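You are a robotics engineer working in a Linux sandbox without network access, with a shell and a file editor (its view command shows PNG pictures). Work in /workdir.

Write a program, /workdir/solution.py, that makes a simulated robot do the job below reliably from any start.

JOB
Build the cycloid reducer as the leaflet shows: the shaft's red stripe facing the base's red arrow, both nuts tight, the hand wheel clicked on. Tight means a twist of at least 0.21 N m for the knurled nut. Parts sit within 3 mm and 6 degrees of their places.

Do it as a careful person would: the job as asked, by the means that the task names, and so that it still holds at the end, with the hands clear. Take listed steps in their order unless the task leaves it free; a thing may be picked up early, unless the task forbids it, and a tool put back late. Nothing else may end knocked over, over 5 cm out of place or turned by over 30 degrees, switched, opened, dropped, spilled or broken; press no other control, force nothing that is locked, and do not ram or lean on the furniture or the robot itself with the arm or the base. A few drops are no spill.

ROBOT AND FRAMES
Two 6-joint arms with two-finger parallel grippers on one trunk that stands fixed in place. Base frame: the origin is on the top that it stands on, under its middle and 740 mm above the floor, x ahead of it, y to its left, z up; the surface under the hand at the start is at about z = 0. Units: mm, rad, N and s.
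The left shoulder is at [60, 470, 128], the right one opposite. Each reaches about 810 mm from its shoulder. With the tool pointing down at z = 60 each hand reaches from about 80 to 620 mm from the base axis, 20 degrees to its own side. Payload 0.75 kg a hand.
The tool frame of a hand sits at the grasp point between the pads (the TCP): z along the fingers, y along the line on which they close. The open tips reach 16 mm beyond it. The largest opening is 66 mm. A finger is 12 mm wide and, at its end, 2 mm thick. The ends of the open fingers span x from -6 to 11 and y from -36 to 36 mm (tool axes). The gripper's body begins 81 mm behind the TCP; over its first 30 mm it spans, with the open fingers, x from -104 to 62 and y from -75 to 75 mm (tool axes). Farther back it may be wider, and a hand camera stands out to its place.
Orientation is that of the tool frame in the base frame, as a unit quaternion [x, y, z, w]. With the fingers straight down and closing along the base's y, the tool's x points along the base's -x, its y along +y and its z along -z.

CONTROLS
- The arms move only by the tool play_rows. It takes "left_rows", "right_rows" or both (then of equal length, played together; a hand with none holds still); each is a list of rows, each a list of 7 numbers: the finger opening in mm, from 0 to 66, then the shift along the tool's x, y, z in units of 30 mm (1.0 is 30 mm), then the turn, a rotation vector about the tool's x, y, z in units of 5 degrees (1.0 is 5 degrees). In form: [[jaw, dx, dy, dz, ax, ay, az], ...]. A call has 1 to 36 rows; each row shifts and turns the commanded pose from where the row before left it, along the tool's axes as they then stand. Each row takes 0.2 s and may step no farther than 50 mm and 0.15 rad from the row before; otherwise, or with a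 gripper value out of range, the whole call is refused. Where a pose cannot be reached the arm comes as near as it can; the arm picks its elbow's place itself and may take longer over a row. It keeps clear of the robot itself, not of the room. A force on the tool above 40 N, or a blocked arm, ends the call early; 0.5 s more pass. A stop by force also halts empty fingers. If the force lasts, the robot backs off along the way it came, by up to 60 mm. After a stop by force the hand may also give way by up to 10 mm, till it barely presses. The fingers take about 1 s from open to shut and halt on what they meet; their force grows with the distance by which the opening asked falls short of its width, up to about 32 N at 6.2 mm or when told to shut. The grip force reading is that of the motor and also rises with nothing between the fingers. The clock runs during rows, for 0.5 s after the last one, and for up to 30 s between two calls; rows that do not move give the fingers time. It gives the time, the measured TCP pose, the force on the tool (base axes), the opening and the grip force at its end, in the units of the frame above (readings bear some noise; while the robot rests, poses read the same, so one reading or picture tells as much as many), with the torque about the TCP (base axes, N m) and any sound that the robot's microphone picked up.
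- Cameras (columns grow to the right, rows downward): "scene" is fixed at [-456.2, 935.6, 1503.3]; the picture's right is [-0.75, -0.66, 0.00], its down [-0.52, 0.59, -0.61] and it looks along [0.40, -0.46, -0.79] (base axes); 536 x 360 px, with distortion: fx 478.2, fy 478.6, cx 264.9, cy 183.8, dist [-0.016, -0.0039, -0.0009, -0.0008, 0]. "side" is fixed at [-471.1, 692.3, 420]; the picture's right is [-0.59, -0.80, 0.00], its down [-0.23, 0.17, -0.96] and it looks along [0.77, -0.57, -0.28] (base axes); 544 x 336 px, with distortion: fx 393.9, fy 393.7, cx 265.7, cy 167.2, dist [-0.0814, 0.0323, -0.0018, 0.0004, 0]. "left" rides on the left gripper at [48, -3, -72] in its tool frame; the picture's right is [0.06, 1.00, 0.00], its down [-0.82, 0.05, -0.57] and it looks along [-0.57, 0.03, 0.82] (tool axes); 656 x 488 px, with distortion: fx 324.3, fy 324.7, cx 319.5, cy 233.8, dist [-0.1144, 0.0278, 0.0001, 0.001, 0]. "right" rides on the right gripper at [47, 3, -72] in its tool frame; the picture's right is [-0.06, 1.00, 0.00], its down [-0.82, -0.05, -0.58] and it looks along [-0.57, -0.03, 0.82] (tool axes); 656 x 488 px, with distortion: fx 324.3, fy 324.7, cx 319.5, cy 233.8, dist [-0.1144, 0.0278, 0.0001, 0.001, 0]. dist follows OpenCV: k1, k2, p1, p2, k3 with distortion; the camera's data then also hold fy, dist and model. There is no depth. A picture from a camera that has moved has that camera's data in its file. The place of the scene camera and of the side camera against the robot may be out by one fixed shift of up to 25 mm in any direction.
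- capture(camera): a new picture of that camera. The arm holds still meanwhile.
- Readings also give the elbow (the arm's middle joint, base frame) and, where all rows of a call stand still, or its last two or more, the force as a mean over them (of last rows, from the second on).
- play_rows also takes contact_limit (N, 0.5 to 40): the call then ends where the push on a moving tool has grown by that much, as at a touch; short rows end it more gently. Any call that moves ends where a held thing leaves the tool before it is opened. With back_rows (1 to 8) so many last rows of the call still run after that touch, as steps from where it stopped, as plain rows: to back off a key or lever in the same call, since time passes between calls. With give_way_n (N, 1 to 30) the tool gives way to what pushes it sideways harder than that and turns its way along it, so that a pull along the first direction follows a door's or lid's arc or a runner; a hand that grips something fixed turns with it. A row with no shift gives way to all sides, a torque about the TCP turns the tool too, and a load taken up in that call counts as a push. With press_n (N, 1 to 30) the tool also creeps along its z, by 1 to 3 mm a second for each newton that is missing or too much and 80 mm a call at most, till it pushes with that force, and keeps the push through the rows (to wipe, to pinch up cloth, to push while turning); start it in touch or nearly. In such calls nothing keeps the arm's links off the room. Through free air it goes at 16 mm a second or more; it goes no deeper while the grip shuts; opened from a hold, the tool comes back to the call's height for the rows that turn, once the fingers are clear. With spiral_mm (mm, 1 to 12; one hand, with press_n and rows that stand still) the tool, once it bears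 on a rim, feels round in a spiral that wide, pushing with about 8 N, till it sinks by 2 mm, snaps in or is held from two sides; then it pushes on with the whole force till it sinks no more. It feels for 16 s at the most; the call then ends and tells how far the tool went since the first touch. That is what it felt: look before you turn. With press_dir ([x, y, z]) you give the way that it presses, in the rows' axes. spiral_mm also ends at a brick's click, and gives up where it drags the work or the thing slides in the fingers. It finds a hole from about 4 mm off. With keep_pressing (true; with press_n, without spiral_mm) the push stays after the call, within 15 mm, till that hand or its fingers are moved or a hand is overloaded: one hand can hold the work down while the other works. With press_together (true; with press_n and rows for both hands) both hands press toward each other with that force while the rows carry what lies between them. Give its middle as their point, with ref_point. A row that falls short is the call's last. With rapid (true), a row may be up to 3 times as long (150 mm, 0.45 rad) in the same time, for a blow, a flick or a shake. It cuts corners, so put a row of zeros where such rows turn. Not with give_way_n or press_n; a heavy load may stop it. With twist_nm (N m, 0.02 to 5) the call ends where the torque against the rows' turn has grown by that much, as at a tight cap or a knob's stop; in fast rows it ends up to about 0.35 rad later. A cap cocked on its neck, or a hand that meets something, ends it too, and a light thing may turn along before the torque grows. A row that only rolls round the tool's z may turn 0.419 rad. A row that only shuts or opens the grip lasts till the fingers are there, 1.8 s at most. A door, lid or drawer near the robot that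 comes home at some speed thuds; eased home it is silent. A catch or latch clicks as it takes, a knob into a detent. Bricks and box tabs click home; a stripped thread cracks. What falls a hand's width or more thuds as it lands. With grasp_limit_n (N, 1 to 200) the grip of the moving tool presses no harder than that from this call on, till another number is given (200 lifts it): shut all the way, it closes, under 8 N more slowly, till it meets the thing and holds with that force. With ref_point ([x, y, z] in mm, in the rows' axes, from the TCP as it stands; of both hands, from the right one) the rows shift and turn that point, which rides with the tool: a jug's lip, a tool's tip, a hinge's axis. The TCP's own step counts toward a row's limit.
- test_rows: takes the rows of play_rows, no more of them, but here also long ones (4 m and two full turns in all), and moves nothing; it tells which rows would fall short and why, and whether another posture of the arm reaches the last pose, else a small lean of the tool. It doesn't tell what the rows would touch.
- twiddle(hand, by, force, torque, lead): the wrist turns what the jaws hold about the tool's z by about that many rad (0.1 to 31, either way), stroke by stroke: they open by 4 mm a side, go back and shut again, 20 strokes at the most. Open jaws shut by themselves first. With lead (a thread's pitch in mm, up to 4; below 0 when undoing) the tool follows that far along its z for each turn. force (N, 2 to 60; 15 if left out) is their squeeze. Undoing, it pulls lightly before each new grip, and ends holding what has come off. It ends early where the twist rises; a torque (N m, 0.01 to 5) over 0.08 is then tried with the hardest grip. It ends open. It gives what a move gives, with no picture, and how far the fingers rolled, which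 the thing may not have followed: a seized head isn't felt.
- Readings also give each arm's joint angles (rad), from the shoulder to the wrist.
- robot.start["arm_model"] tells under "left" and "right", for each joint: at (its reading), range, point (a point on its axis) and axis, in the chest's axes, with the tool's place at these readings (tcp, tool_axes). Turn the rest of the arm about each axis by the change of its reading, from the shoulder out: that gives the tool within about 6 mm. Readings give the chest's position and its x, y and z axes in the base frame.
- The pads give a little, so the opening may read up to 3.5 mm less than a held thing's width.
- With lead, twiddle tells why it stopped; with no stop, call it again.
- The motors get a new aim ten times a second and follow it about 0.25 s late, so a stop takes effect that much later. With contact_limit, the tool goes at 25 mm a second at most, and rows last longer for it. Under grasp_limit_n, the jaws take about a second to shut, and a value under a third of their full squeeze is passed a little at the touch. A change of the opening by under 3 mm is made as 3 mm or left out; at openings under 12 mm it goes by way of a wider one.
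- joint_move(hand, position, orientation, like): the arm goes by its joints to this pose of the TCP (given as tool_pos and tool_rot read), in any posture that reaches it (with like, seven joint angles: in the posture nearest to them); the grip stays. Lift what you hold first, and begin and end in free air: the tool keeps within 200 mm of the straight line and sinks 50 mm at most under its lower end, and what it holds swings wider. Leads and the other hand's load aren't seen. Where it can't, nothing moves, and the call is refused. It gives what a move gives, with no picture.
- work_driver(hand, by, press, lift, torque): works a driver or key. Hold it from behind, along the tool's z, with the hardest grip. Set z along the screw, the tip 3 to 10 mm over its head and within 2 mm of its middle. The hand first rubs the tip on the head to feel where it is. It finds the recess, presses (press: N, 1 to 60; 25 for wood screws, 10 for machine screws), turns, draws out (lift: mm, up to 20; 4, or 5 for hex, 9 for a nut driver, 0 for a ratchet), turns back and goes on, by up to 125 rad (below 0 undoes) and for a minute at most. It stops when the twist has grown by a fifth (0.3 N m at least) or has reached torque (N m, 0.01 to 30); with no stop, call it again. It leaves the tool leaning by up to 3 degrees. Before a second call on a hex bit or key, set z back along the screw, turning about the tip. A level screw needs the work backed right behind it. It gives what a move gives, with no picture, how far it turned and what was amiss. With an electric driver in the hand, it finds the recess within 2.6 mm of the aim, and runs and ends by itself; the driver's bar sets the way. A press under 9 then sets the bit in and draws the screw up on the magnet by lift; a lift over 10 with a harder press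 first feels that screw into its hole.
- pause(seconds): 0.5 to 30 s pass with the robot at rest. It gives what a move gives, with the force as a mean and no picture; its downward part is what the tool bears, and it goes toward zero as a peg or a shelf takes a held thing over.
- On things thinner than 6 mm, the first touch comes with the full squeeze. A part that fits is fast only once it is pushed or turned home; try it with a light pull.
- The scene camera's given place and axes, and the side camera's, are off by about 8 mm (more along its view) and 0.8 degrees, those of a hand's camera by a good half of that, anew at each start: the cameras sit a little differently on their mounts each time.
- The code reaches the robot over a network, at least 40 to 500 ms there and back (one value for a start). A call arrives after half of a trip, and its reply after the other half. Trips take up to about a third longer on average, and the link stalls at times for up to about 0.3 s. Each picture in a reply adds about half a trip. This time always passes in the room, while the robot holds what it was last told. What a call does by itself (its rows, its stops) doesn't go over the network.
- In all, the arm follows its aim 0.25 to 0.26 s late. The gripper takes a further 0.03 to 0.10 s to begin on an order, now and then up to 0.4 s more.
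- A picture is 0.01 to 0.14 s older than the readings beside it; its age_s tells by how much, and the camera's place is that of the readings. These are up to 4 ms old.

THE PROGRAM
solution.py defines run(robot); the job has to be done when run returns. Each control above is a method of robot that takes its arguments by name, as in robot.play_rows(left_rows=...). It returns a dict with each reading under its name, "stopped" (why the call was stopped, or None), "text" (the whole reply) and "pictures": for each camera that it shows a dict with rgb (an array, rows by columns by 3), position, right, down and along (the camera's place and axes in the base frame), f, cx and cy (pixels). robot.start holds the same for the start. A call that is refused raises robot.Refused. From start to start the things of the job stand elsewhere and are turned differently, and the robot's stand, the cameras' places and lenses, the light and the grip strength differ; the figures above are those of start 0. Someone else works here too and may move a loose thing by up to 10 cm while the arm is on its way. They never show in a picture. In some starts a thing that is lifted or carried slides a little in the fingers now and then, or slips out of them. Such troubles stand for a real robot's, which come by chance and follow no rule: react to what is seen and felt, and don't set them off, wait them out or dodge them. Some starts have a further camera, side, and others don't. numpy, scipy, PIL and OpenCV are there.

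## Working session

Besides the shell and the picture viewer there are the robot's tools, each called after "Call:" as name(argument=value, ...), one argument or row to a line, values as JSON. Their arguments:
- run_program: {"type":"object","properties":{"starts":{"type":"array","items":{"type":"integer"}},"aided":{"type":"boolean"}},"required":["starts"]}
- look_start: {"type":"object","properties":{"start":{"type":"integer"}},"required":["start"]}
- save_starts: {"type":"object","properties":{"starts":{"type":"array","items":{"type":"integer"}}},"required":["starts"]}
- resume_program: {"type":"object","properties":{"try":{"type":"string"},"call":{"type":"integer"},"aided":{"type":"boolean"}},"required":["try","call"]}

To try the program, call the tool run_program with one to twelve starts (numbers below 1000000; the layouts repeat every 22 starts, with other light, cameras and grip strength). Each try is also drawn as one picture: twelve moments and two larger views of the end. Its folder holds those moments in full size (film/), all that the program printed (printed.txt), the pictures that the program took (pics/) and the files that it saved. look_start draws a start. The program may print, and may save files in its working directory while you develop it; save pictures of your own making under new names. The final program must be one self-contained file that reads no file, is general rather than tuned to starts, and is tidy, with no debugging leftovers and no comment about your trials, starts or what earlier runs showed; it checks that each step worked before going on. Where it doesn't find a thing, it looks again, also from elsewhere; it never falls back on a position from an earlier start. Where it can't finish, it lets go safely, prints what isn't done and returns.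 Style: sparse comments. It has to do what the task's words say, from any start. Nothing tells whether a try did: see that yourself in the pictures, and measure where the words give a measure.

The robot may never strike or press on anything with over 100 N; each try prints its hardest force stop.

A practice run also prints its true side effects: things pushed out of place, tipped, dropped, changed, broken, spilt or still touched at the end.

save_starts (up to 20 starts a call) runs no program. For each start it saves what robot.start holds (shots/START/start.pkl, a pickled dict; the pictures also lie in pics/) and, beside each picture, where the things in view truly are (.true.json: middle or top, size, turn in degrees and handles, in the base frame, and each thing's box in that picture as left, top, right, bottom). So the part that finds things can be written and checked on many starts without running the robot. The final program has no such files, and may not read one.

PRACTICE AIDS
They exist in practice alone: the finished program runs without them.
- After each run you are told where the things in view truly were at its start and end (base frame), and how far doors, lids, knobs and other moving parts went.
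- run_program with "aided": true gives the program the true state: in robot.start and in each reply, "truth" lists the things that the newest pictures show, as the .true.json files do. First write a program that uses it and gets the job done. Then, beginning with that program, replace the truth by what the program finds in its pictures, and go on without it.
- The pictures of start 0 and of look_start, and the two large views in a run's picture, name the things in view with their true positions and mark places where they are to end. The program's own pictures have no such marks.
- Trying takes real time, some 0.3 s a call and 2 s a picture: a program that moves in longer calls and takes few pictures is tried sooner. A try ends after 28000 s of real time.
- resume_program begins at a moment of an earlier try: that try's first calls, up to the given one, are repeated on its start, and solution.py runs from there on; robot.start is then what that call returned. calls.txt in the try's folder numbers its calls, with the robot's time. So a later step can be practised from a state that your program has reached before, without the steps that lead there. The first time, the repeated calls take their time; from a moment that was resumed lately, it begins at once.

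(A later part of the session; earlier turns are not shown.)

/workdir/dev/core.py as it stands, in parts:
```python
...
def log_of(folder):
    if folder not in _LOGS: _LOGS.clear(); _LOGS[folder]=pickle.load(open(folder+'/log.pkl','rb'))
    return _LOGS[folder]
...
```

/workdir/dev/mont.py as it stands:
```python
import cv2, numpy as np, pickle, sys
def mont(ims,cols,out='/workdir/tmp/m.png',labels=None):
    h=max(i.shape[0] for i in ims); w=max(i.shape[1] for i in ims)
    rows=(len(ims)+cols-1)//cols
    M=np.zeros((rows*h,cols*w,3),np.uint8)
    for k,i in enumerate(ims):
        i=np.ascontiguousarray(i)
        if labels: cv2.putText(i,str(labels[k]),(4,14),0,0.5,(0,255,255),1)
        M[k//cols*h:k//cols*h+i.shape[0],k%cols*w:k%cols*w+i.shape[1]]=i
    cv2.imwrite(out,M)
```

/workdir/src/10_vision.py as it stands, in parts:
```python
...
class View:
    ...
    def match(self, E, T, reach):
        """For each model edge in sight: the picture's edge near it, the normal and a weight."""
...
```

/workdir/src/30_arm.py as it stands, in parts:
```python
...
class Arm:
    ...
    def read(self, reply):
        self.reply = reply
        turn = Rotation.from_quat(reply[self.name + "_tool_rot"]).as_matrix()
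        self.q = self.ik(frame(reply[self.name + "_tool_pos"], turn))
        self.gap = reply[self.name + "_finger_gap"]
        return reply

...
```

```bash
cd /workdir; cat src/80_job.py; cat dev/core.py; cat dev/dry.py; cat tmp/sol_build.py; ls runs
```

```text
# ---------------------------------------------------------------- the job

class Job(Cell):
    def __init__(self, robot):
        super().__init__(robot)
        self.steps, self.hold, self.last_seen = seats(), None, {}

    def close_on(self, arm, goal, kind, over):
        above = shifted(goal, z=over + 6)
        arm.glide(above, 12, min(OPEN, kind.width + 14))
        arm.settle(above, within=2.5, height=5, tries=2)
        if not arm.glide(goal):
            raise Trouble(f"the fingers were stopped on their way to the {kind.name}")
        arm.settle(goal)
        arm.grip(0)
        note("  miss", untwist(inv(goal) @ arm.pose), "gap", arm.gap, "force", arm.reply[arm.name + "_grip_force"])
        if not kind.width - 5 < arm.gap < kind.width + 2:
            arm.release(min(OPEN, kind.width + 14), over + 10)
            raise Trouble(f"the {kind.name} was missed")

    def pick(self, part, move):
        arm, kind = move.arm, part.kind
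        over = kind.height - kind.grip
        part.failed.append((arm, move.yaw, move.tilt))
        self.travel(arm, shifted(grasp_pose(kind, part.pose[:3, 3], move.yaw, move.tilt), z=over + 30), OPEN)
        view = self.look(arm)
        spots = spot_parts(view, [kind], part.at, 20)
        if not spots:
            self.loose.remove(part)
            self.last_seen[kind] = part.at
            raise Trouble(f"the {kind.name} is not where it was")
        spread = (3, 3, 1.2, 0, 0, 5 if kind.symmetry else 0)
        fit = view.fit(kind.shape, max(spots, key=lambda s: s.merit).pose, spread, (3, 2, 2))
        note("pick", kind.name, arm.name, np.degrees([move.yaw, move.tilt]), "off", fit.pose[:3, 3] - part.pose[:3, 3], "score", fit.score)
        yaw = move.yaw + (wrap(heading(fit.pose) - heading(part.pose), math.pi) if kind is BAR else 0)
        part.pose = fit.pose
        self.close_on(arm, grasp_pose(kind, part.pose[:3, 3], yaw, move.tilt), kind, over)
        held = inv(arm.pose) @ part.pose
        held[1, 3] = 0
        self.loose.remove(part)
        if kind is BAR and part.pose[2, 3] > 6:
            self.fixed = np.vstack([self.fixed, part.columns() - (0, 0, -6, 6)])
        self.hold = Hold(self, arm, kind, held)

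    def free_places(self, radius):
        obstacles = self.obstacles()
        places = np.array(list(itertools.product(range(100, 461, 20), range(-500, 501, 20))), float)
        return places, (norm(places[:, None] - obstacles[:, :2], axis=2) - obstacles[:, 2]).min(1) - radius

    def set_down(self, goal=None):
        """Stands the held part on the table: at the goal, or else on a free place near the hand."""
        hold, arm = self.hold, self.hold.arm
        if goal is None:
            places, room = self.free_places(hold.kind.radius)
            far = norm(places - arm.shoulder[:2], axis=1)
            merit = np.minimum(room, 45) - 0.05 * norm(places - arm.pose[:2, 3], axis=1) - np.maximum(abs(far - 400) - 130, 0)
            goal = frame((*places[merit.argmax()], 0))
        goal = goal @ frame(R=rz(hold.best_turn(goal, 20, 0)[0]))
        self.travel(arm, shifted(goal @ inv(hold.held), z=14), load=hold.load)
        if hold.gone():
            raise Trouble(f"the {hold.kind.name} slipped out of the fingers")
        hold.sight_part(self.look(arm))
        arm.glide(shifted(goal @ inv(hold.held), z=-2.5), 3)
        note("  set down", hold.pose[:3, 3] - goal[:3, 3])
        self.loose.append(Part(hold.kind, levelled(hold.pose)))
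        hold.release(12)
        self.hold = None

    def shaft_error(self, arm):
        """From a picture: the angle by which the stripe is off the arrow, and where the shaft's foot is."""
        view = self.look(arm)
        base = view.search(self.shape, self.base, (3, 3, 2, 1, 1, 1), nearby(4), 0.55, (8, 5, 3, 2, 2))
        seat = base.pose @ self.steps[1][0].pose
        fit = view.search(SHAFT_END, seat, (1.5, 1.5, 1, 0, 0, 30), nearby(1.5), 0.8, (8, 5, 3, 2, 2))
        if fit.score < 0.8:
            fits = [view.fit(SHAFT_END, fit.pose @ frame(R=rz(a)), (1.5, 1.5, 1, 0, 0, 20), (5, 3, 2, 2)) for a in YAWS]
            fit = max(fits, key=lambda f: f.score)
        error = wrap(heading(fit.pose) - heading(seat))
        note("  shaft", math.degrees(error), fit.x, round(fit.score, 2), fit.count, "base", round(base.score, 2))
        if base.score < 0.35 or fit.score < 0.6 or fit.count < 30:
            return None, None
        return error, fit.pose[:3, 3]

    def view_shaft(self):
        arm = self.nearer_arm(self.base[:2, 3])
        for roll in (0, 1.5, -1.5):
            yaw = azimuth(self.base[:2, 3] - arm.shoulder[:2]) + roll
            self.travel(arm, frame((*self.base[:2, 3], SHAFT_TOP + 42), downward(yaw)), OPEN)
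            error, foot = self.shaft_error(arm)
            if error is not None:
                return arm, error, foot
            self.find_base_again(arm)
        raise Trouble("the shaft's pointer can't be seen")

    def true_shaft(self, within):
        """Turns the shaft by its end till the stripe faces the arrow."""
        for _ in range(6):
            arm, error, foot = self.view_shaft()
            if abs(error) < math.radians(within):
                return
            foot, hull, obstacles = foot + (0, 0, 13), hand_points(26), self.obstacles()

            def cost(yaw, tilt, turn):
                return 20 * abs(tilt) + 30 * abs(turn + error) + max(
                    pose_cost(arm, grasp_pose(SHAFT, foot, yaw + t * turn, tilt), hull, obstacles, 25) for t in (0, 0.25, 0.5, 0.75, 1))

            yaw, tilt, turn = min(itertools.product(YAWS, TILTS[:5], {-error, np.clip(-error, -1, 1)}), key=lambda c: cost(*c))
            if cost(yaw, tilt, turn) >= NEVER:
                raise Trouble("the shaft's end is out of reach")
            self.travel(arm, shifted(grasp_pose(SHAFT, foot, yaw, tilt), z=35), OPEN)
            again = self.shaft_error(arm)[1]
            foot = foot if again is None else again + (0, 0, 13)
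            self.close_on(arm, grasp_pose(SHAFT, foot, yaw, tilt), SHAFT, 13)
            about = frame(-foot) @ arm.pose
            poses = [frame(foot, rz(a)) @ about for a in np.linspace(0, turn, 3 + int(abs(turn) / 0.1))[1:]]
            arm.follow(poses)
            arm.settle(poses[-1], within=3, height=3, yaw=0.7, tries=2)
            arm.release(24, 25)
        raise Trouble("the shaft's stripe does not stay at the arrow")

    def choose(self, free):
        """The next part, its seat and the move; with a place on the table if it must be set down on its way."""
        planner = Planner(self)
        parts = [part for part in self.loose if part.kind is free[0].kind]
        moves = [[planner.to_seat(part, seat) for seat in free] for part in parts]
        costs = np.array([[min(move.cost, RELAY) for move in row] for row in moves])
        i, j = min(zip(*linear_sum_assignment(costs)), key=lambda pair: costs[pair])
        part, seat, move = parts[i], free[j], moves[i][j]
        if move.cost > RELAY:
            cost, detour, goal = planner.relay(part, seat)
            note("relay", cost, move.cost, goal is not None and goal[:2, 3])
            if cost + 10 < move.cost:
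                return part, seat, detour, goal
        if move.cost >= NEVER:
            raise Trouble(f"there is no way to bring the {part.kind.name} to its place")
        return part, seat, move, None

    def step(self, free):
        """Brings one part to one of the free seats, or at least nearer to it."""
        kind = free[0].kind
        if kind in self.last_seen:
            at = self.last_seen.pop(kind)
            self.search(kind, [at, at, *(at + polar(140, a) for a in (0, 2.1, 4.2))])
        if self.lacking(kind) == len(free):
            if not self.search(kind, [np.array(at, float) for at in itertools.product((360, 110), range(-560, 561, 160))]):
                raise Trouble(f"no {kind.name} was found")
        if kind is WHEEL:
            self.true_shaft(2.5)
        part, seat, move, stop = self.choose(free)
        self.pick(part, move)
        if stop is not None:
            return self.set_down(stop)
        hold = self.hold
        hold.line_up(seat)
        {NUT: hold.screw_on, WHEEL: hold.click_on}.get(kind, hold.put_in)(seat)
        self.hold = None
        self.built.append(seat)
        self.shape = self.shape.plus(kind.shape, seat.pose)
        if kind in (SHAFT, BUSH):
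            self.true_shaft(4)

    def free_hands(self):
        """After a mishap: what is still held goes back on the table."""
        hold = self.hold
        if hold is None:
            return
        if not hold.gone():
            if hold.seated is not None and norm(hold.foot()[:2]) < 15:
                hold.arm.glide(shifted(hold.arm.pose, z=max(0, SHAFT_TOP + 8 - hold.foot()[2])))
            return self.set_down()
        self.last_seen[hold.kind], self.hold = hold.pose[:2, 3], None
        hold.arm.glide(shifted(hold.arm.pose, z=20))

    def build(self):
        self.survey()
        dump_job(self)
        self.assemble()

    def assemble(self):
        for step in self.steps:
            mishaps = 0
            while any(seat not in self.built for seat in step):
                try:
                    self.free_hands()
                    self.step([seat for seat in step if seat not in self.built])
                except (Trouble, self.robot.Refused) as trouble:
                    note("TROUBLE", trouble)
                    mishaps += 1
                    if mishaps > 3:
                        raise
                dump_job(self)
import glob,pickle,sys,time,re
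for _f in sorted(glob.glob('/workdir/src/*.py')): exec(compile(open(_f).read(),_f,'exec'))
np.set_printoptions(precision=2,suppress=True,linewidth=200)
sys.path.insert(0,'/workdir/dev')
from mont import mont
class Rec:
    """records calls"""
    def __init__(s,robot): s.robot=robot; s.start=robot.start; s.Refused=robot.Refused; s.log=[]; s.tag=''
    def __getattr__(s,name):
        def call(**kw):
            r=getattr(s.robot,name)(**kw)
            s.log.append(dict(name=name,kw=kw,r=r,tag=s.tag,wall=time.time())); return r
        return call
    def save(s,**extra): pickle.dump(dict(start=s.start,log=s.log,base=s.base,**extra),open('log.pkl','wb'))
class Still:
    """offline stand-in"""
    def __init__(s,start): s.start=start
    def capture(s,camera): return s.start
def draw(view,shape,T,k=2,box=None,im=None,col=(0,255,0)):
    if im is None: im=cv2.resize((255*(view.rgb[:,:,::-1]/255.)**0.7).astype(np.uint8),None,fx=k,fy=k,interpolation=cv2.INTER_CUBIC)
    E=shape.edges((inv(T)@view.camera)[:3,3]); uv=view.pixels(apply(T,E[:,:3])); ok=view.shows(uv)
    for p in uv[ok]: cv2.circle(im,tuple(np.round(((p+.5)*k-.5)*8).astype(int)),7,col,-1,cv2.LINE_AA,3)
    if box is not None:
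        h,w=view.hidden.shape; c=np.clip(uv[ok].mean(0) if ok.any() else uv.mean(0),box/2,[w-box/2,h-box/2]); x0,y0=((c-box/2)*k).astype(int)
        im=im[y0:y0+int(box*k),x0:x0+int(box*k)]
    return im
def replay(path):
    """arms and views of a recorded run"""
    d=pickle.load(open(path+'/log.pkl','rb')); A={h:Arm(Still(d['start']),h) for h in('left','right')}; V=[]
    for l in d['log']:
        if l['name']=='capture':
            h=l['kw']['camera']; v=View(A[h],l['r']['pictures'][h]); v.tag=l['tag']; V.append(v)
        elif 'left_tool_pos' in l['r']:
            for a in A.values(): a.read(l['r'])
    return d,A,V
REC=[None]
def note(*a):
    r=REC[0]; t=' '.join(str(round(x,2)) if isinstance(x,float) else str(x) for x in a)
    if r is None: print(t); return
    t=' | '.join(l for l in t.split('\n') if not re.match(r'(left|right)_(tool|joint|elbow|grip|finger)|chest',l))
    r.tag=t; open('notes.txt','a').write(f'[{len(r.log)+r.base}] {t}\n')
class _P(pickle.Pickler):
    def persistent_id(s,o):
        if isinstance(o,Rec): return 'robot'
        if isinstance(o,Kind): return 'k:'+o.name
        if isinstance(o,Lens): return 'l:'+o.hand
def dump_job(job,name=None):
    for a in job.arms:
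        a.lens.hand=a.name
        if not hasattr(job,'_l'): pickle.dump(a.lens.__dict__,open(f'lens_{a.name}.pkl','wb'))
    job._l=1; r=job.robot; n=len(r.log)+r.base
    _P(open(f'job{n}.pkl','wb')).dump(job); note('== state',n)
def load_job(folder,n,robot):
    class U(pickle.Unpickler):
        def persistent_load(s,i):
            if i=='robot': return robot
            if i[0]=='k': return [k for k in KINDS if k.name==i[2:]][0]
            l=Lens.__new__(Lens); l.__dict__=pickle.load(open(f'{folder}/lens_{i[2:]}.pkl','rb')); return l
    job=U(open(f'{folder}/job{n}.pkl','rb')).load(); del job._l
    if robot is not None: robot.base=n
    return job
Rec.base=0
def rectify(view,T,z,half=25,k=8):
    """picture laid on the plane z of frame T; x right, y up"""
    g=(np.arange(2*half*k)+.5)/k-half
    X=np.dstack([*np.meshgrid(g,-g),np.full((len(g),)*2,z)]).reshape(-1,3)
    uv=view.pixels(apply(T,X)).reshape(len(g),len(g),2).astype(np.float32)
    im=cv2.remap((255*(view.rgb[:,:,::-1]/255.)**0.7).astype(np.uint8),uv,None,cv2.INTER_CUBIC)
    for t in range(-half,half+1,5):
        for s in range(-half,half+1,5): cv2.circle(im,(int((t+half)*k),int((s+half)*k)),2 if t==0 or s==0 else 1,(0,255,255),-1)
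    return im
def refine(make,p0,items,spread=(2,2,2,2,2,4),rounds=5,reach=3,sig=1.5):
    """items: (view,pose[,spread]); jointly fits shape numbers and poses"""
    p=np.array(p0,float); poses=[i[1] for i in items]; P0=list(poses); xs=[np.zeros(6) for i in items]
    sp=[np.array(i[2] if len(i)>2 else spread,float)+1e-4 for i in items]
    for r in range(rounds):
        rows=[];rhs=[];n=len(p); sc=[]
        for k,(view,*_) in enumerate(items):
            T=inv(view.camera)@P0[k]@twist(xs[k]); eye=inv(T)[:3,3]
            def alle(pp):
                s=make(pp); return s,np.vstack([s.fixed,*(flanks(so,eye) for so in s.turned)])
            s,E=alle(p); vis=unhidden(E[:,:3],eye,s.solids)
            X=apply(T,E[:,:3]); vis&=view.shows(view.lens.project(X))&(X[:,2]>20)
            f=view.match(E[vis],T,reach)
            if f is None: continue
            X,uv,out,w=f
            res=lambda XX,TT:((view.lens.project(apply(TT,XX))-uv)*out).sum(1)
            r0=res(X,T); J=np.zeros((len(X),n+6*len(items)))
            for i in range(n):
                E2=alle(p+0.01*np.eye(n)[i])[1]
                if len(E2)==len(E): J[:,i]=(res(E2[vis,:3],T)-r0)/0.01
            for i in range(6): J[:,n+6*k+i]=(res(X,inv(view.camera)@P0[k]@twist(xs[k]+0.01*np.eye(6)[i]))-r0)/0.01
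            W=np.sqrt(w/(1+(r0/max(0.7,2*0.7**r))**2)**2); rows.append(J*W[:,None]); rhs.append(-r0*W); sc.append(((w>.3)&(abs(r0)<.8)).mean())
        pr=np.r_[np.full(n,sig),*sp]; cur=np.r_[p-p0,*xs]
        A=np.vstack(rows+[np.diag(1/pr)]); d=np.linalg.lstsq(A,np.concatenate(rhs+[-cur/pr]),rcond=None)[0]
        p+=d[:n]
        for k in range(len(items)): xs[k]=xs[k]+d[n+6*k:n+6*k+6]
    sd=np.sqrt(np.diag(np.linalg.inv(A.T@A)))[:n]
    return p,sd,[P@twist(x) for P,x in zip(P0,xs)],xs,np.array(sc)
def views_of(folder,n):
    """views of a run, with the calibration of job state n"""
    job=load_job(folder,n,None); d=pickle.load(open(folder+'/log.pkl','rb')); A={a.name:a for a in job.arms}; V={}
    base=d.get('base',0)
    for i,l in enumerate(d['log']):
        if l['name']=='capture':
            h=l['kw']['camera']; v=View(A[h],l['r']['pictures'][h]).hide_fingers(); V[i+1+base]=v
        elif 'left_tool_pos' in l['r']:
            for a in A.values(): a.read(l['r'])
    return job,V,d
_LOGS={}
def log_of(folder):
    if folder not in _LOGS: _LOGS.clear(); _LOGS[folder]=pickle.load(open(folder+'/log.pkl','rb'))
    return _LOGS[folder]
def crop(folder,n,box=(228,120,200,200),k=1.6,gamma=0.6):
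    d=log_of(folder); l=d['log'][n-1-d.get('base',0)]; im=list(l['r']['pictures'].values())[0]['rgb'][:,:,::-1]; x,y,w,h=box
    im=cv2.resize((255*(im[y:y+h,x:x+w]/255.)**gamma).astype(np.uint8),None,fx=k,fy=k,interpolation=cv2.INTER_CUBIC)
    cv2.putText(im,f'{folder[-2:]}:{n}',(4,14),0,0.5,(0,255,255),1); return im
def view_at(folder,n):
    """job as it stood before call n, and that call's view"""
    d=log_of(folder); b=d.get('base',0)
    m=max(k for k in (int(re.search(r'job(\d+)',f)[1]) for f in glob.glob(folder+'/job*.pkl')) if k<n or k==32)
    job=load_job(folder,m,None)
    for l in d['log'][:n-b][::-1]:
        if 'left_tool_pos' in l['r']:
            for a in job.arms: a.read(l['r'])
            break
    l=d['log'][n-1-b]; h=l['kw']['camera']; arm=[a for a in job.arms if a.name==h][0]
    v=View(arm,l['r']['pictures'][h]).hide_fingers(); v.truth=l['r'].get('truth',[]); return job,v
def joints_of(folder):
    """per play_rows call: number, hand, commanded joint path, measured joints, reply"""
    d=log_of(folder); A={h:Arm(Still(d['start']),h) for h in('left','right')}; cmd={}; out=[]
    for i,l in enumerate(d['log']):
        r=l['r']
        if l['name']=='joint_move':
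            h=l['kw']['hand']; cmd[h]=frame(l['kw']['position'],Rotation.from_quat(l['kw']['orientation']).as_matrix()); A[h].read(r)
        elif l['name']=='play_rows':
            h='left' if 'left_rows' in l['kw'] else 'right'; a=A[h]; P=[]; q0=a.q.copy(); a.read(r)
            if h not in cmd: continue
            for row in l['kw'][h+'_rows']:
                cmd[h]=cmd[h]@twist(np.r_[np.array(row[1:4])*30,np.array(row[4:])*5]); P.append(a.ik(cmd[h]))
            out.append(dict(n=i+1+d.get('base',0),h=h,P=np.array(P),q0=q0,q=a.q.copy(),r=r,tag=l['tag'],arm=a))
            if r['stopped'] or 'out of reach' in r['text']: del cmd[h]
        elif l['name']=='twiddle': cmd.pop(l['kw']['hand'],None)
    return out
"""offline dry run: exact kinematics, stubbed vision"""
import sys,json,os
exec(open('/workdir/dev/core.py').read())
NAMES={'ball bearing':BEARING,'cam shaft':SHAFT,'brass roller':ROLLER,'cam bush':BUSH,'lobed disc':DISC,'spacer tube':TUBE,'bridge bar':BAR,'flanged guide':GUIDE}
class Fake:
    class Refused(Exception): pass
    def __init__(s,start):
        s.start=start; s.t=0; s.n=0; s.pics=0; s.width=0; s.bad=[]
    def attach(s,arms):
        s.A={a.name:a for a in arms}; s.q={a.name:a.q.copy() for a in arms}; s.cmd={a.name:a.fk(a.q) for a in arms}; s.gap={a.name:66. for a in arms}
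    def reply(s,text=''):
        s.n+=1; r=dict(stopped=None,text=text)
        for h,a in s.A.items():
            T=a.fk(s.q[h]); r.update({h+'_tool_pos':T[:3,3].tolist(),h+'_tool_rot':Rotation.from_matrix(T[:3,:3]).as_quat().tolist(),h+'_finger_gap':s.gap[h],h+'_force':[0,0,0],h+'_grip_force':20,h+'_wrist_torque':[0,0,0]})
        return r
    def to(s,h,T):
        a=s.A[h]; aim=a.ik(T); lag=a.lag(aim)-a.drag
        if norm(a.fk(aim)[:3,3]-T[:3,3])>2 or abs(aim[5])>3.05 or abs(aim[5]-s.q[h][5])>1 or aim[4]>2.199 or abs(aim[3])>3.05 or aim[2]>3.1: s.bad.append((s.n,h,aim.round(2))); return False
        s.cmd[h]=T; s.q[h]=np.clip(s.q[h],aim+lag[0],aim+lag[1]); return True
    def play_rows(s,left_rows=None,right_rows=None,**kw):
        h='left' if left_rows else 'right'; rows=left_rows or right_rows; assert 0<len(rows)<=36; s.t+=0.75
        for r in rows:
            assert 0<=r[0]<=66 and norm(r[1:4])*30<=50 and np.radians(norm(r[4:])*5)<=(0.15 if any(r[1:6]) else 0.419),r
            s.t+=0.2; s.gap[h]=max(r[0],s.width-0.9) if r[0]==0 else r[0]
            if not s.to(h,s.cmd[h]@twist(np.r_[np.array(r[1:4])*30,np.array(r[4:])*5])): return s.reply('out of reach')
            X=apply(s.A[h].fk(s.q[h]),hand_points(s.gap[h])); c=clearance(X,JOB[0].obstacles())
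            if c<-2.5 and JOB[0].base is not None and JOB[0].loose: s.bad.append((s.n,'hit',round(c,1),s.cmd[h][:3,3].round(),TAG[0]))
        r=s.reply('click' if TAG[0].startswith('  foot') and JOB[0].hold and JOB[0].hold.kind is WHEEL and JOB[0].hold.foot()[2]<96 else ''); r['sound']='click'; return r
    def joint_move(s,hand,position,orientation): s.t+=1; s.to(hand,frame(position,Rotation.from_quat(orientation).as_matrix())); return s.reply()
    def twiddle(s,hand,**kw): s.t+=30; s.gap[hand]=36; r=s.reply('tight'); r['stopped']='tight'; return r
    def pause(s,seconds): s.t+=seconds; return s.reply()
    def capture(s,camera):
        s.n+=1; s.pics+=1; a=s.A[camera]; T=a.fk(s.q[camera])@a.listed_mount; p=dict(s.start['pictures'][camera]); p.update(position=T[:3,3],right=T[:3,0],down=T[:3,1],along=T[:3,2]); return dict(pictures={camera:p})
JOB=[None]; TAG=['']; LOG=[]
def note(*a): TAG[0]=' '.join(map(str,a)); LOG.append(TAG[0])
def dump_job(j): pass
def _init(self,arm,picture): self.arm=arm; self.gap=arm.gap; self.q=arm.q; self.lens=arm.lens
View.__init__=_init; View.hide_fingers=lambda s:s; View.hide=lambda s,*a:None; Arm.check_mount=lambda s,v:None
View.fit=lambda s,shape,guess,*a,**k:Fit(guess,np.zeros(6),0.9,100,np.eye(6)); 
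def _search(s,shape,guess,*a,**k):
    if shape is SHAFT_END and ERR: return Fit(guess@frame(R=rz(ERR.pop())),np.zeros(6),0.9,100)
    return Fit(guess,np.zeros(6),0.9,100,np.eye(6))
View.search=_search; ERR=[]
def spot_parts(view,kinds,near=None,within=130): return [Spot(p.kind,p.pose,1,view) for p in JOB[0].loose if p.kind in kinds and (near is None or norm(p.at-near)<within)]
_close=Job.close_on
def close_on(self,arm,goal,kind,*a,**k): self.robot.width=kind.width; return _close(self,arm,goal,kind,*a,**k)
Job.close_on=close_on
def layout(n):
    if os.path.exists('/workdir/tmp/layouts.pkl'):
        L=pickle.load(open('/workdir/tmp/layouts.pkl','rb'))
        if n in L: return L[n]
    T=max((json.load(open(f))['things'] for f in glob.glob(f'/workdir/shots/{n}/pics/*.true.json')),key=len); parts=[]
    for t in T:
        P=frame((*t['centre'][:2],t['foot_top_z'][0]),rz(math.radians(t['yaw'])))
        if t['name']=='reducer base': base=P@frame((0,6,0))
        elif t['name'] in NAMES: parts.append((NAMES[t['name']].name,P))
    return base,parts,np.zeros((0,4))
def dry(n):
    start=pickle.load(open(f'/workdir/shots/{n}/start.pkl','rb')); r=Fake(start); job=JOB[0]=Job(r); r.attach(job.arms); LOG.clear(); ERR[:]=[0.2,0.2]
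    job.base,parts,leaf=layout(n); K={k.name:k for k in KINDS}; job.loose=[Part(K[k],P) for k,P in parts]; job.fixed=np.vstack([job.fixed,leaf])
    for k in KINDS[:-1]:
        while job.lacking(k):
            places,room=job.free_places(k.radius); job.loose.append(Part(k,frame((*places[(np.minimum(room,50)+np.random.rand(len(room))).argmax()],0))))
    t=time.time()
    try: job.assemble(); res='ok'
    except Trouble as e: res=f'FAIL {e}'
    bad={}
    for b in r.bad: bad.setdefault(b[0],b)
    print(n,res,f'calls {r.n} pics {r.pics} sim {r.t:.0f} cpu {time.time()-t:.0f}','relays',sum(l.startswith('  set down') for l in LOG),'tilted',sum(l.startswith('pick') and not re.search(r' -?0\.\] off',l) for l in LOG),[l[:70] for l in LOG if l.startswith('TROUBLE')],flush=True)
    for b in list(bad.values())[:5]: print('    ',*[str(x)[:60] for x in b])
if __name__=='__main__':
    for n in sys.argv[1:]: np.random.seed(0); dry(int(n))
    if len(sys.argv)==2: open('/workdir/tmp/dry.txt','w').write('\n'.join(LOG))
import os; os.environ['OMP_NUM_THREADS']=os.environ['OPENBLAS_NUM_THREADS']='1'
import sys; sys.path.insert(0,'/workdir/dev')
from core import *
def run(robot):
    robot=REC[0]=Rec(robot)
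    try:
        job=Job(robot); job.build()
        for arm in job.arms: job.park(arm)
    except Trouble as t: print('TROUBLE',t)
    finally: robot.save()
003_start8
004_start8
005_start8
006_start8
007_start12
007_start19
007_start2
008_start12
008_start19
009_start22
009_start23
009_start25
009_start26
009_start27
009_start31
009_start32
009_start36
009_start39
009_start42
010_start19
011_start19
012_start19
013_start44
013_start49
013_start52
013_start57
013_start61
013_start65
014_start49
014_start57
015_start49
015_start61
```

```bash
cd /workdir; cut -c1-230 runs/015_start49/notes.txt | grep -v "settle" | sed -n 18,140p
```

```text
[32] found wheel [255.71 297.36] 0.88
[32] found roller [ 267.81 -282.22] 0.88
[32] found shaft [376.78 168.46] 0.39
[32] == state 32
[35] pick bearing left [270.   0.] off [-1.79 -0.52 -0.4 ] score 0.81
[38]   miss [ 0.25  0.31  0.06 -0.11 -0.01  0.13] gap 29.1 force 26.6
[40]   held [-0.21 -0.01  0.6   0.31  0.15  0.  ] 0.9 116
[40]   base [-0.13 -0.6   0.58 -0.04  0.64  0.19] 0.76 209
[40]   foot [ 3.35 -3.56 30.37] [-4.9, 13.8, -4.5]
[40]   lined up [ 3.35 -3.56 30.37] cost 12.9
[44]   held [-0.   -0.   -0.03  0.01  0.12  0.  ] 0.89 116
[44]   base [ 0.14 -0.02  0.29 -0.07  0.07  0.  ] 0.73 187
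[44]   foot [ 1.43 -0.52 19.55] [-2.6, 11.3, 0.3]
[44]   BLOCKED at 19.5
[45]   spiral time_s: 135.8 | left_force: [-4.2, 12.4, -2.3] | left_mean force: [-0.54, 1.79, 11.23] | left_wrist_torque: [-0.37, -0.07, 0.03] | right_force: [1.8, 0.4, 0.7] | right_mean force: [1.39, -0.66, -0.33] | right_wrist_t
[46]   held [ 0.75  0.03  1.79 -0.42 -0.72  0.  ] 0.82 113
[46]   base [ 0.09 -0.12 -0.19  0.06 -0.09 -0.1 ] 0.71 173
[46]   foot [-0.51 -0.14 14.51] [-4.2, 12.4, -2.3]
[49] == state 49
[51] TROUBLE the shaft is not where it was
[51] == state 51
[90] found shaft [373.73 165.4 ] 0.79
[92] TROUBLE the shaft is not where it was
[92] == state 92
[131] found shaft [373.84 164.59] 0.75
[133] pick shaft left [330. -10.] off [0.95 0.75 0.69] score 0.79
[138]   miss [-0.08 -0.14  0.74  0.13  0.31 -0.38] gap 11.0 force 26.0
[141]   held [ 0.18 -0.03  0.46  0.32 -0.17 -1.05] 0.89 114
[141]   base [-1.1  -0.41  0.55  0.08  0.66  0.12] 0.81 231
[141]   foot [ 1.48  2.54 47.07] [-3.7, 18.1, -8.4]
[141]   lined up [ 1.48  2.54 47.07] cost 1.4
[144]   held [-0.15  0.03  0.35  0.07  0.15  0.55] 0.89 114
[144]   base [ 0.15 -0.3  -0.04 -0.04  0.09 -0.09] 0.83 233
[144]   foot [ 0.33  0.31 23.92] [2.0, -7.3, -1.1]
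[146]   held [-0.08 -0.01  0.48 -0.21 -0.47 -0.35] 0.88 113
[146]   base [ 0.11  0.03 -0.37 -0.05  0.05  0.08] 0.77 230
[146]   foot [-0.68 -0.32 17.38] [5.5, -22.2, 8.1]
[148]   held [ 0.05 -0.   -0.03 -0.35 -0.81  0.13] 0.85 112
[148]   base [ 0.13 -0.14  0.09 -0.03 -0.08  0.03] 0.74 232
[148]   foot [-0.73 -0.24 17.23] [6.2, -20.4, 10.2]
[154]   shaft 0.21 [-0.11  0.03  0.46  0.    0.    0.21] 0.92 50 base 0.8
[154] == state 154
[156] pick tube right [45.  0.] off [-1.4   0.5   0.74] score 0.95
[162]   miss [ 0.08  1.82 -1.11 -0.16 -0.16  0.05] gap 16.7 force 25.7
[164]   held [ 0.15 -0.13  0.79  0.31  0.48  0.  ] 0.92 53
[164]   base [ 0.13 -0.12 -0.47 -0.17  0.1   0.03] 0.89 209
[164]   foot [ -0.21   0.29 101.13] [3.7, 7.7, 1.5]
[164]   lined up [ -0.21   0.29 101.13] cost 0.3
[169]   held [-0.01 -0.02  0.93 -0.89  4.    0.  ] 0.96 53
[169]   base [ 0.3   0.04 -0.01 -0.05  0.01 -0.01] 0.88 216
[169]   foot [ 3.56  0.13 88.58] [-0.1, -3.3, 8.3]
[169]   BLOCKED at 88
[170]   spiral time_s: 453.3 | left_force: [-3.1, -1.9, -2.4] | left_mean force: [1.13, 0.51, 0.13] | left_wrist_torque: [0.11, -0.08, 0.01] | right_force: [0.1, 0.3, 2.1] | right_mean force: [3.09, 2.55, 13.06] | right_wrist_torq
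[171]   held [-0.12  0.01  4.1  -0.47  7.94  0.  ] 0.85 54
[171]   base [ 0.15  0.04 -0.01  0.05 -0.02 -0.06] 0.86 197
[171]   foot [-0.93  0.35 81.66] [0.1, 0.3, 2.1]
[174]   held [-3.5   0.02  7.85  0.18  0.33  0.  ] 0.76 54
[174]   base [-1.01 -0.81  0.65 -0.27  0.28 -0.12] 0.64 121
[174]   foot [ 0.1   0.74 20.18] [3.5, 6.7, -2.1]
[176]   held [-0.1  -0.01  0.64  0.26  0.19  0.  ] 0.67 54
[176]   base [-0.16  0.26 -0.15 -0.   -0.06  0.07] 0.62 114
[176]   foot [ 0.95  0.17 14.02] [-4.1, -4.7, 12.0]
[178] == state 178
[181] pick tube left [345.   0.] off [-0.3  -0.46  0.88] score 0.91
[187]   miss [-0.05 -0.36  0.92 -0.25 -0.23 -0.04] gap 16.5 force 26.1
[189]   held [ 0.12 -0.18 -0.63  0.27  0.13  0.  ] 0.88 52
[189]   base [ 0.66 -0.42  1.22 -0.3  -0.1   0.13] 0.83 199
[189]   foot [-1.88  0.67 98.11] [1.2, -3.8, 0.4]
[189]   lined up [-1.88  0.67 98.11] cost 0.4
[197]   held [-0.07 -0.01  0.24  0.15  0.54  0.  ] 0.96 52
[197]   base [-0.13 -0.2   0.13 -0.12 -0.02  0.01] 0.78 208
[197]   foot [-2.75  0.71 86.32] [-2.6, 4.1, 3.9]
[197]   BLOCKED at 88
[198]   spiral time_s: 504.5 | left_force: [2.8, -5.1, 3.0] | left_mean force: [3.94, -11.33, 12.8] | left_wrist_torque: [0.03, 0.11, 0.04] | right_force: [0.4, -1.2, -0.8] | right_mean force: [0.44, -0.13, -0.15] | right_wrist_to
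[199]   held [ 0.02 -0.    2.27  0.36  9.47  0.  ] 0.96 54
[199]   base [ 0.26 -0.29 -0.36 -0.02 -0.04  0.18] 0.73 199
[199]   foot [ 0.43  0.   76.69] [2.8, -5.1, 3.0]
[202]   held [-0.46  0.1   0.53 -0.35 -1.16  0.  ] 0.68 53
[202]   base [ 0.23 -1.2   0.23  0.04  0.11  0.16] 0.65 187
[202]   foot [-1.34  0.29 16.75] [-0.9, 1.7, -0.9]
[204]   held [ 0.15 -0.04 -0.25  0.02  0.12  0.  ] 0.8 54
[204]   base [-0.13  0.47  0.26 -0.03  0.19 -0.19] 0.64 147
[204]   foot [-1.07 -0.08 13.67] [1.3, -6.6, 2.6]
[206] == state 206
[209] pick bar right [89.23  0.  ] off [-0.33  0.23 -1.34] score 0.94
[214]   miss [ 0.72 -1.09 -1.29  0.44 -0.27  0.14] gap 35.5 force 26.0
[216]   held [ 0.08  0.01  0.06 -0.12 -0.32 -0.06] 0.94 109
[216]   base [ 0.65 -0.77 -0.22 -0.07  0.03 -0.05] 0.76 109
[216]   foot [ -2.15   0.12 119.01] [-2.8, -6.7, -4.9]
[219]   held [ 0.01 -0.01  0.02 -0.08  0.02 -0.01] 0.96 109
[219]   base [-0.25  0.37 -0.06 -0.04  0.09  0.  ] 0.78 123
[219]   foot [-1.53 -2.17 96.56] [0.4, 0.7, -2.1]
[219]   lined up [-1.53 -2.17 96.56] cost 0.2
[225]   held [ 0.    0.01  0.11 -0.02  0.1  -0.03] 0.88 109
[225]   base [ 0.05  0.44  0.37  0.01 -0.09 -0.13] 0.76 137
[225]   foot [-0.77 -0.22 80.11] [0.5, 4.2, -1.4]
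[227]   held [-0.04 -0.    0.08 -0.12  0.05 -0.02] 0.78 109
[227]   base [ 0.43 -0.26 -0.11 -0.13 -0.07  0.04] 0.68 158
[227]   foot [ 0.51  0.36 62.49] [-1.9, -2.2, -0.9]
[229] == state 229
[232] pick guide right [285.   0.] off [-0.78  0.32  0.29] score 0.85
[237]   miss [-0.64  0.16 -0.52 -0.01  0.15 -0.  ] gap 26.2 force 25.8
[239]   held [ 0.67 -0.05  0.32 -0.15 -0.6   0.  ] 0.96 51
[239]   base [ 0.18 -0.22 -0.05 -0.36  0.13 -0.07] 0.74 266
[239]   foot [ -0.03  -0.24 117.53] [-2.3, -5.1, -5.7]
[239]   lined up [ -0.03  -0.24 117.53] cost 12.2
[247]   held [-0.03  0.   -0.05 -0.16  0.23  0.  ] 0.94 51
[247]   base [ 0.24  0.14 -0.17 -0.03  0.   -0.01] 0.77 251
[247]   foot [-0.19  0.62 95.49] [-3.4, -7.9, -6.4]
[252]   held [ 0.02 -0.01  0.36 -0.04  0.73  0.  ] 0.73 51
[252]   base [ 0.04  0.04  0.09  0.03  0.01 -0.  ] 0.81 219
[252]   foot [-0.25  0.14 71.69] [-1.1, 0.4, 5.7]
[252]   BLOCKED at 72
[253]   spiral time_s: 615.0 | left_force: [0.7, 0.3, 0.2] | left_mean force: [-0.29, 0.01, -0.1] | left_wrist_torque: [0.0, -0.02, -0.04] | right_force: [0.4, -17.0, 13.2] | right_mean force: [-0.42, -0.23, 12.59] | right_wrist_t
[254]   held [-0.56 -0.06  0.89  0.01 -0.46  0.  ] 0.75 51
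[254]   base [ 0.05  0.14  0.06  0.08 -0.02  0.05] 0.7 239
[254]   foot [ 1.82 -0.39 62.01] [0.4, -17.0, 13.2]
[257] == state 257
[259] pick nut right [345.   0.] off [ 0.47 -0.11  0.93] score 0.77
[265]   miss [-0.02  0.7   0.04  0.26  0.39 -0.4 ] gap 26.2 force 25.9
[268]   held [ 0.56 -0.02 -0.47  0.15  0.28  0.  ] 0.73 49
[268]   base [ 0.9   0.29  0.26 -0.37  0.26  0.18] 0.68 322
[268]   foot [ -2.22  -0.05 100.42] [-0.2, 0.4, -1.9]
```

```bash
cd /workdir; cut -c1-1200 runs/015_start49/notes.txt | grep -v "settle" | sed -n 140,400p | sed -e 's/left_force.*right_force/RF/' | cut -c1-420 | grep -v "  base\|  held" | head -90; grep -n -i "stop" runs/015_start49/calls.txt | head; cat runs/015_start49/printed.txt | head
```

```text
[268]   foot [ -2.22  -0.05 100.42] [-0.2, 0.4, -1.9]
[268]   lined up [ -2.22  -0.05 100.42] cost -0.2
[276]   foot [-0.72 -0.26 79.31] [2.4, 1.3, -3.0]
[278]   stroke False True 2.74 time_s: 660.7 | RF: [1.4, 1.2, 0.2] | right_wrist_torque: [-0.41, 0.13, 0.04] | right joints allow a turn about the tool's z of: [0.175, -5.76] | stops so far: 1, the hardest at 40 N
[279]   foot [ 0.1  -0.34 78.91] [1.4, 1.2, 0.2]
[282]   back [ 0.41  0.   18.57]
[283]   stroke False True 2.75 time_s: 670.6 | RF: [0.1, -1.7, -1.3] | right_wrist_torque: [0.18, -0.06, 0.04] | right joints allow a turn about the tool's z of: [0.175, -5.76] | stops so far: 1, the hardest at 40 N
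[284]   foot [ 0.21 -0.36 77.94] [0.1, -1.7, -1.3]
[287]   back [ 1.23  0.   19.83]
[288]   stroke False True 2.74 time_s: 680.4 | RF: [-0.1, -1.9, 0.8] | right_wrist_torque: [0.16, -0.13, 0.0] | right joints allow a turn about the tool's z of: [0.175, -5.76] | stops so far: 1, the hardest at 40 N
[289]   foot [ 0.17 -0.38 76.79] [-0.1, -1.9, 0.8]
[291]   back [-0.18  0.   19.98]
[292]   stroke False True 2.73 time_s: 688.8 | RF: [0.7, 0.5, -1.1] | right_wrist_torque: [-0.24, 0.11, 0.02] | right joints allow a turn about the tool's z of: [0.175, -5.76] | stops so far: 1, the hardest at 40 N
[293]   foot [ 0.32 -0.5  75.88] [0.7, 0.5, -1.1]
[295]   back [ 0.56  0.   20.48]
[296]   stroke False True 2.74 time_s: 697.1 | RF: [-0.4, 0.3, 0.0] | right_wrist_torque: [-0.26, 0.07, 0.05] | right joints allow a turn about the tool's z of: [0.175, -5.76] | stops so far: 1, the hardest at 40 N
[297]   foot [ 0.36 -0.42 74.74] [-0.4, 0.3, 0.0]
[299]   back [-0.09  0.   21.64]
[300]   stroke False True 2.74 time_s: 705.9 | RF: [-1.5, -1.0, -0.2] | right_wrist_torque: [0.11, 0.02, 0.02] | right joints allow a turn about the tool's z of: [0.175, -5.76] | stops so far: 1, the hardest at 40 N
[301]   foot [ 0.3  -0.38 73.52] [-1.5, -1.0, -0.2]
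[303]   back [ 0.06  0.   22.29]
[305]   stroke True False 2.6 time_s: 721.6 | RF: [0.9, 1.9, 1.7] | right_wrist_torque: [-0.13, -0.06, -0.17] | right joints allow a turn about the tool's z of: [0.349, -5.585] | stops so far: 1, the hardest at 40 N | stopped in row 11 (right hand): the torque grew by the amount asked; the commanded pose is now the measured one
[306]   foot [ 1.12 -0.28 73.09] [0.9, 1.9, 1.7]
[307]   pause time_s: 723.8 | RF: [0.4, 1.9, 1.2] | right_mean force: [0.49, 2.11, 1.18] | right_wrist_torque: [-0.28, -0.14, -0.12] | stops so far: 1, the hardest at 40 N
[310] == state 310
[312] pick nut right [30.  0.] off [-1.11 -1.13  1.1 ] score 0.86
[315]   miss [ 0.95 -0.6   1.29 -0.12  0.22 -0.12] gap 26.0 force 26.5
[318]   foot [ -2.54   1.44 102.36] [-3.2, -11.0, -5.7]
[318]   lined up [ -2.54   1.44 102.36] cost 2.7
[326]   foot [-1.1  -0.48 87.83] [-3.9, -12.4, -3.4]
[326]   BLOCKED at 88
[327]   spiral time_s: 774.5 | RF: [3.5, 17.3, 8.2] | right_mean force: [-0.75, -3.82, 12.17] | right_wrist_torque: [-0.63, 0.07, -0.02] | right joints allow a turn about the tool's z of: [5.585, -0.524] | the right tool went since the first touch: [1.8, 1.5, -6.3] | stops so far: 1, the hardest at 40 N | stopped in row 3 (right hand): it sank and bears again, or is held from two sides; the commanded pose is now the 
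[328]   foot [-0.54  0.38 79.62] [3.5, 17.3, 8.2]
[331]   stroke False True 2.74 time_s: 780.6 | RF: [-3.2, -5.6, -6.3] | right_wrist_torque: [-0.36, 0.0, 0.03] | right joints allow a turn about the tool's z of: [0.175, -5.76] | stops so far: 1, the hardest at 40 N
[332]   foot [-0.33 -0.2  77.65] [-3.2, -5.6, -6.3]
[335]   back [-0.15  0.   17.1 ]
[336]   stroke False True 2.75 time_s: 790.4 | RF: [-0.5, -1.9, 0.2] | right_wrist_torque: [-0.27, 0.18, 0.06] | right joints allow a turn about the tool's z of: [0.175, -5.76] | stops so far: 1, the hardest at 40 N
[337]   foot [-0.23 -0.11 76.63] [-0.5, -1.9, 0.2]
[339]   back [-0.32  0.   18.01]
[340]   stroke False True 2.73 time_s: 798.7 | RF: [-2.5, -4.1, -1.3] | right_wrist_torque: [-0.06, 0.18, 0.03] | right joints allow a turn about the tool's z of: [0.175, -5.76] | stops so far: 1, the hardest at 40 N
[341]   foot [-0.22 -0.08 75.52] [-2.5, -4.1, -1.3]
[343]   back [-0.61  0.   19.51]
[344]   stroke False True 2.74 time_s: 807.2 | RF: [-2.0, -6.0, -1.5] | right_wrist_torque: [-0.1, 0.09, 0.03] | right joints allow a turn about the tool's z of: [0.175, -5.76] | stops so far: 1, the hardest at 40 N
[345]   foot [-0.14 -0.02 74.51] [-2.0, -6.0, -1.5]
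[347]   back [-0.49  0.   21.18]
[348]   stroke False True 2.74 time_s: 815.5 | RF: [6.3, 18.1, 6.6] | right_wrist_torque: [-0.45, 0.27, 0.01] | right joints allow a turn about the tool's z of: [0.175, -5.76] | stops so far: 1, the hardest at 40 N
[349]   foot [-0.15 -0.01 73.36] [6.3, 18.1, 6.6]
[351]   back [-0.29  0.   22.56]
[353]   stroke True True 2.74 time_s: 830.8 | RF: [-3.3, -10.8, -2.3] | right_wrist_torque: [0.41, -0.03, 0.02] | right joints allow a turn about the tool's z of: [0.175, -5.76] | stops so far: 1, the hardest at 40 N
[354]   foot [-0.15  0.   72.34] [-3.3, -10.8, -2.3]
[356]   back [-1.36  0.   23.07]
[358]   stroke True True 2.73 time_s: 846.7 | RF: [3.6, 12.1, -0.8] | right_wrist_torque: [-0.33, 0.26, 0.29] | right joints allow a turn about the tool's z of: [0.175, -5.76] | stops so far: 1, the hardest at 40 N
[359]   foot [-0.13 -0.01 71.45] [3.6, 12.1, -0.8]
[361]   back [-0.51  0.   23.68]
[362]   stroke True False -2.66 time_s: 852.8 | RF: [1.0, -0.9, 0.2] | right_wrist_torque: [-0.07, -0.06, -0.15] | right joints allow a turn about the tool's z of: [5.585, -0.349] | stops so far: 1, the hardest at 40 N | stopped in row 4 (right hand): the torque grew by the amount asked; the commanded pose is now the measured one
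[363]   foot [ 0.83 -0.94 73.34] [1.0, -0.9, 0.2]
[364]   pause time_s: 854.5 | RF: [0.3, 4.4, -0.2] | right_mean force: [0.92, 3.28, 0.17] | right_wrist_torque: [-0.17, -0.17, -0.08] | stops so far: 1, the hardest at 40 N
[367] == state 367
[369]   shaft 0.91 [-0.07 -0.03  0.43  0.    0.    0.91] 0.88 50 base 0.76
[372] pick wheel left [315.  10.] off [-0.42 -0.83  0.24] score 0.7
[375]   miss [ 1.26  0.25  1.01  0.23  0.36 -0.01] gap 36.7 force 26.5
[377]   foot [  0.93  -1.18 116.47] [-3.0, 9.9, -6.3]
[377]   lined up [  0.93  -1.18 116.47] cost 2.2
[382]   foot [ 1.31 -0.34 94.87] [5.0, -18.0, 3.9]
[384]   press 5 time_s: 894.6 | RF: [0.7, -0.3, -0.1] | right_mean force: [1.02, -0.28, 0.17] | right_wrist_torque: [0.08, 0.07, 0.04] | left joints allow a turn about the tool's z of: [3.142, -2.793] | stops so far: 1, the hardest at 40 N
[385]   foot [-0.61 -0.02 90.51] [5.7, -19.7, 13.2]
[386]   press 12 time_s: 897.1 | RF: [1.6, -0.2, 1.1] | right_mean force: [0.63, -0.12, 0.33] | right_wrist_torque: [0.04, 0.02, 0.06] | left joints allow a turn about the tool's z of: [3.142, -2.793] | stops so far: 1, the hardest at 40 N
[387]   foot [-0.76 -0.03 90.02] [4.5, -17.1, 17.5]
[388]   press 20 time_s: 899.6 | RF: [0.6, -0.6, -0.5] | right_mean force: [0.79, -0.1, 0.03] | right_wrist_torque: [0.07, 0.04, 0.05] | left joints allow a turn about the tool's z of: [3.142, -2.793] | stops so far: 1, the hardest at 40 N
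[389]   foot [-1.69 -0.31 90.32] [4.5, -11.5, 23.6]
[390]   press 30 time_s: 902.0 | RF: [1.1, 0.4, 0.0] | right_mean force: [0.74, -0.24, 0.29] | right_wrist_torque: [0.02, 0.05, 0.0] | left joints allow a turn about the tool's z of: [3.142, -2.793] | heard: snap | stops so far: 1, the hardest at 40 N
[391]   foot [-2.04 -0.62 89.33] [1.8, -5.4, 33.3]
[393]   pull 92
[394]   foot [ 1.53  0.39 90.21] [-2.4, 6.0, -8.4]
[395]   pull 95
[396]   foot [ 1.43  0.27 92.05] [-3.1, 3.8, -9.0]
[397]   pull 98
[398]   foot [ 1.33  0.41 92.  ] [-0.3, 0.1, -8.3]
[399]   pull 90
[400]   foot [ 1.65  0.38 91.8 ] [-4.4, 10.7, -9.1]
[401]   pull 86
[402]   foot [ 0.8   0.13 89.92] [0.0, -2.4, -1.0]
[404] == state 404
```

```bash
cd /workdir; cat > tmp/a.py <<'E'
exec(open('/workdir/dev/core.py').read())
d=log_of('runs/015_start49')
for i,l in enumerate(d['log']):
    r=l['r']
    if r.get('stopped') or 'heard' in r.get('text','') :
        print(i+1,l['name'],{k:v for k,v in l['kw'].items() if 'rows' not in k},r.get('stopped'),'|',l['tag'][:50],'|',[x for x in r['text'].split('\n') if not re.match(r'(left|right)_|chest|time',x)])
print(d['log'][-1]['r']['text'])
print(d['log'][-1]['r'].keys())
E
python3 tmp/a.py
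```

```text
45 play_rows {'press_n': 8, 'press_dir': [-0.008291507375450374, -0.009410811060782658, 0.9999213406766659], 'spiral_mm': 4} stopped in row 3 (left hand): the force on the tool passed its limit at 40 N (the readings are from after the stop); the commanded pose is now the measured one |   BLOCKED at 19.5 | ["left joints allow a turn about the tool's z of: [0.698, -5.236]", 'the left tool went since the first touch: [0.3, -0.5, -1.7]', 'stops so far: 1, the hardest at 40 N', 'stopped in row 3 (left hand): the force on the tool passed its limit at 40 N (the readings are from after the stop); the commanded pose is now the measured one']
170 play_rows {'press_n': 8, 'press_dir': [0.01672818955904086, 0.005408374860691449, 0.99984544663435], 'spiral_mm': 4} stopped in row 3 (right hand): it sank and bears again, or is held from two sides; the commanded pose is now the measured one |   BLOCKED at 88 | ["right joints allow a turn about the tool's z of: [2.967, -2.967]", 'the right tool went since the first touch: [1.1, -0.3, -11.5]', 'stops so far: 1, the hardest at 40 N', 'stopped in row 3 (right hand): it sank and bears again, or is held from two sides; the commanded pose is now the measured one']
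198 play_rows {'press_n': 8, 'press_dir': [-0.0020766999946014034, -0.008011280359314046, 0.9999657527656319], 'spiral_mm': 4} stopped in row 3 (left hand): it sank and bears again, or is held from two sides; the commanded pose is now the measured one |   BLOCKED at 88 | ["left joints allow a turn about the tool's z of: [3.142, -2.967]", 'the left tool went since the first touch: [0.3, 0.8, -11.9]', 'stops so far: 1, the hardest at 40 N', 'stopped in row 3 (left hand): it sank and bears again, or is held from two sides; the commanded pose is now the measured one']
305 play_rows {'twist_nm': 0.3} stopped in row 11 (right hand): the torque grew by the amount asked; the commanded pose is now the measured one |   back [ 0.06  0.   22.29] | ["right joints allow a turn about the tool's z of: [0.349, -5.585]", 'stops so far: 1, the hardest at 40 N', 'stopped in row 11 (right hand): the torque grew by the amount asked; the commanded pose is now the measured one']
327 play_rows {'press_n': 8, 'press_dir': [-0.015141522671972805, -0.001962536838182922, 0.9998834345764176], 'spiral_mm': 4} stopped in row 3 (right hand): it sank and bears again, or is held from two sides; the commanded pose is now the measured one |   BLOCKED at 88 | ["right joints allow a turn about the tool's z of: [5.585, -0.524]", 'the right tool went since the first touch: [1.8, 1.5, -6.3]', 'stops so far: 1, the hardest at 40 N', 'stopped in row 3 (right hand): it sank and bears again, or is held from two sides; the commanded pose is now the measured one']
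362 play_rows {'twist_nm': 0.3} stopped in row 4 (right hand): the torque grew by the amount asked; the commanded pose is now the measured one |   back [-0.51  0.   23.68] | ["right joints allow a turn about the tool's z of: [5.585, -0.349]", 'stops so far: 1, the hardest at 40 N', 'stopped in row 4 (right hand): the torque grew by the amount asked; the commanded pose is now the measured one']
390 play_rows {'press_n': 30, 'press_dir': [0.2609966983232043, 0.0030029105270659214, 0.965335022669722]} None |   foot [-1.69 -0.31 90.32] [4.5, -11.5, 23.6] | ["left joints allow a turn about the tool's z of: [3.142, -2.793]", 'heard: snap', 'stops so far: 1, the hardest at 40 N']
time_s: 924.4
left_tool_pos: [295.2, 543.1, 237.3]
left_tool_rot: [-0.192, 0.981, -0.014, -0.004]
left_force: [0.3, -0.5, -1.7]
left_wrist_torque: [0.18, -0.2, -0.02]
left_finger_gap: 65.5
left_grip_force: 0.1
left_joint angles: [-0.323, -0.365, 0.0, 1.911, 0.026, 1.609, 0.063]
left_elbow: [11.1, 454.1, 430.2]
right_tool_pos: [306.1, -543.9, 238.9]
right_tool_rot: [0.128, 0.991, -0.008, 0.026]
right_force: [0.7, 0.0, 0.0]
right_wrist_torque: [0.02, -0.03, 0.06]
right_finger_gap: 65.9
right_grip_force: 0.0
right_joint angles: [-0.286, -0.374, 0.0, 1.913, -0.007, 1.548, -0.031]
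right_elbow: [8.0, -455.0, 429.0]
left joints allow a turn about the tool's z of: [2.967, -2.967]
chest position: [0.1, -0.1, 127.8]
chest axes: [[1.0, 0.0, 0.0], [0.0, 1.0, 0.0], [0.0, 0.0, 1.0]]
stops so far: 1, the hardest at 40 N
dict_keys(['stopped', 'text', 'time_s', 'left_tool_pos', 'left_tool_rot', 'left_force', 'left_wrist_torque', 'left_finger_gap', 'left_grip_force', 'left_joint angles', 'left_elbow', 'right_tool_pos', 'right_tool_rot', 'right_force', 'right_wrist_torque', 'right_finger_gap', 'right_grip_force', 'right_joint angles', 'right_elbow', "left joints allow a turn about the tool's z of", 'chest position', 'chest axes', 'stops so far', 'pictures'])
```

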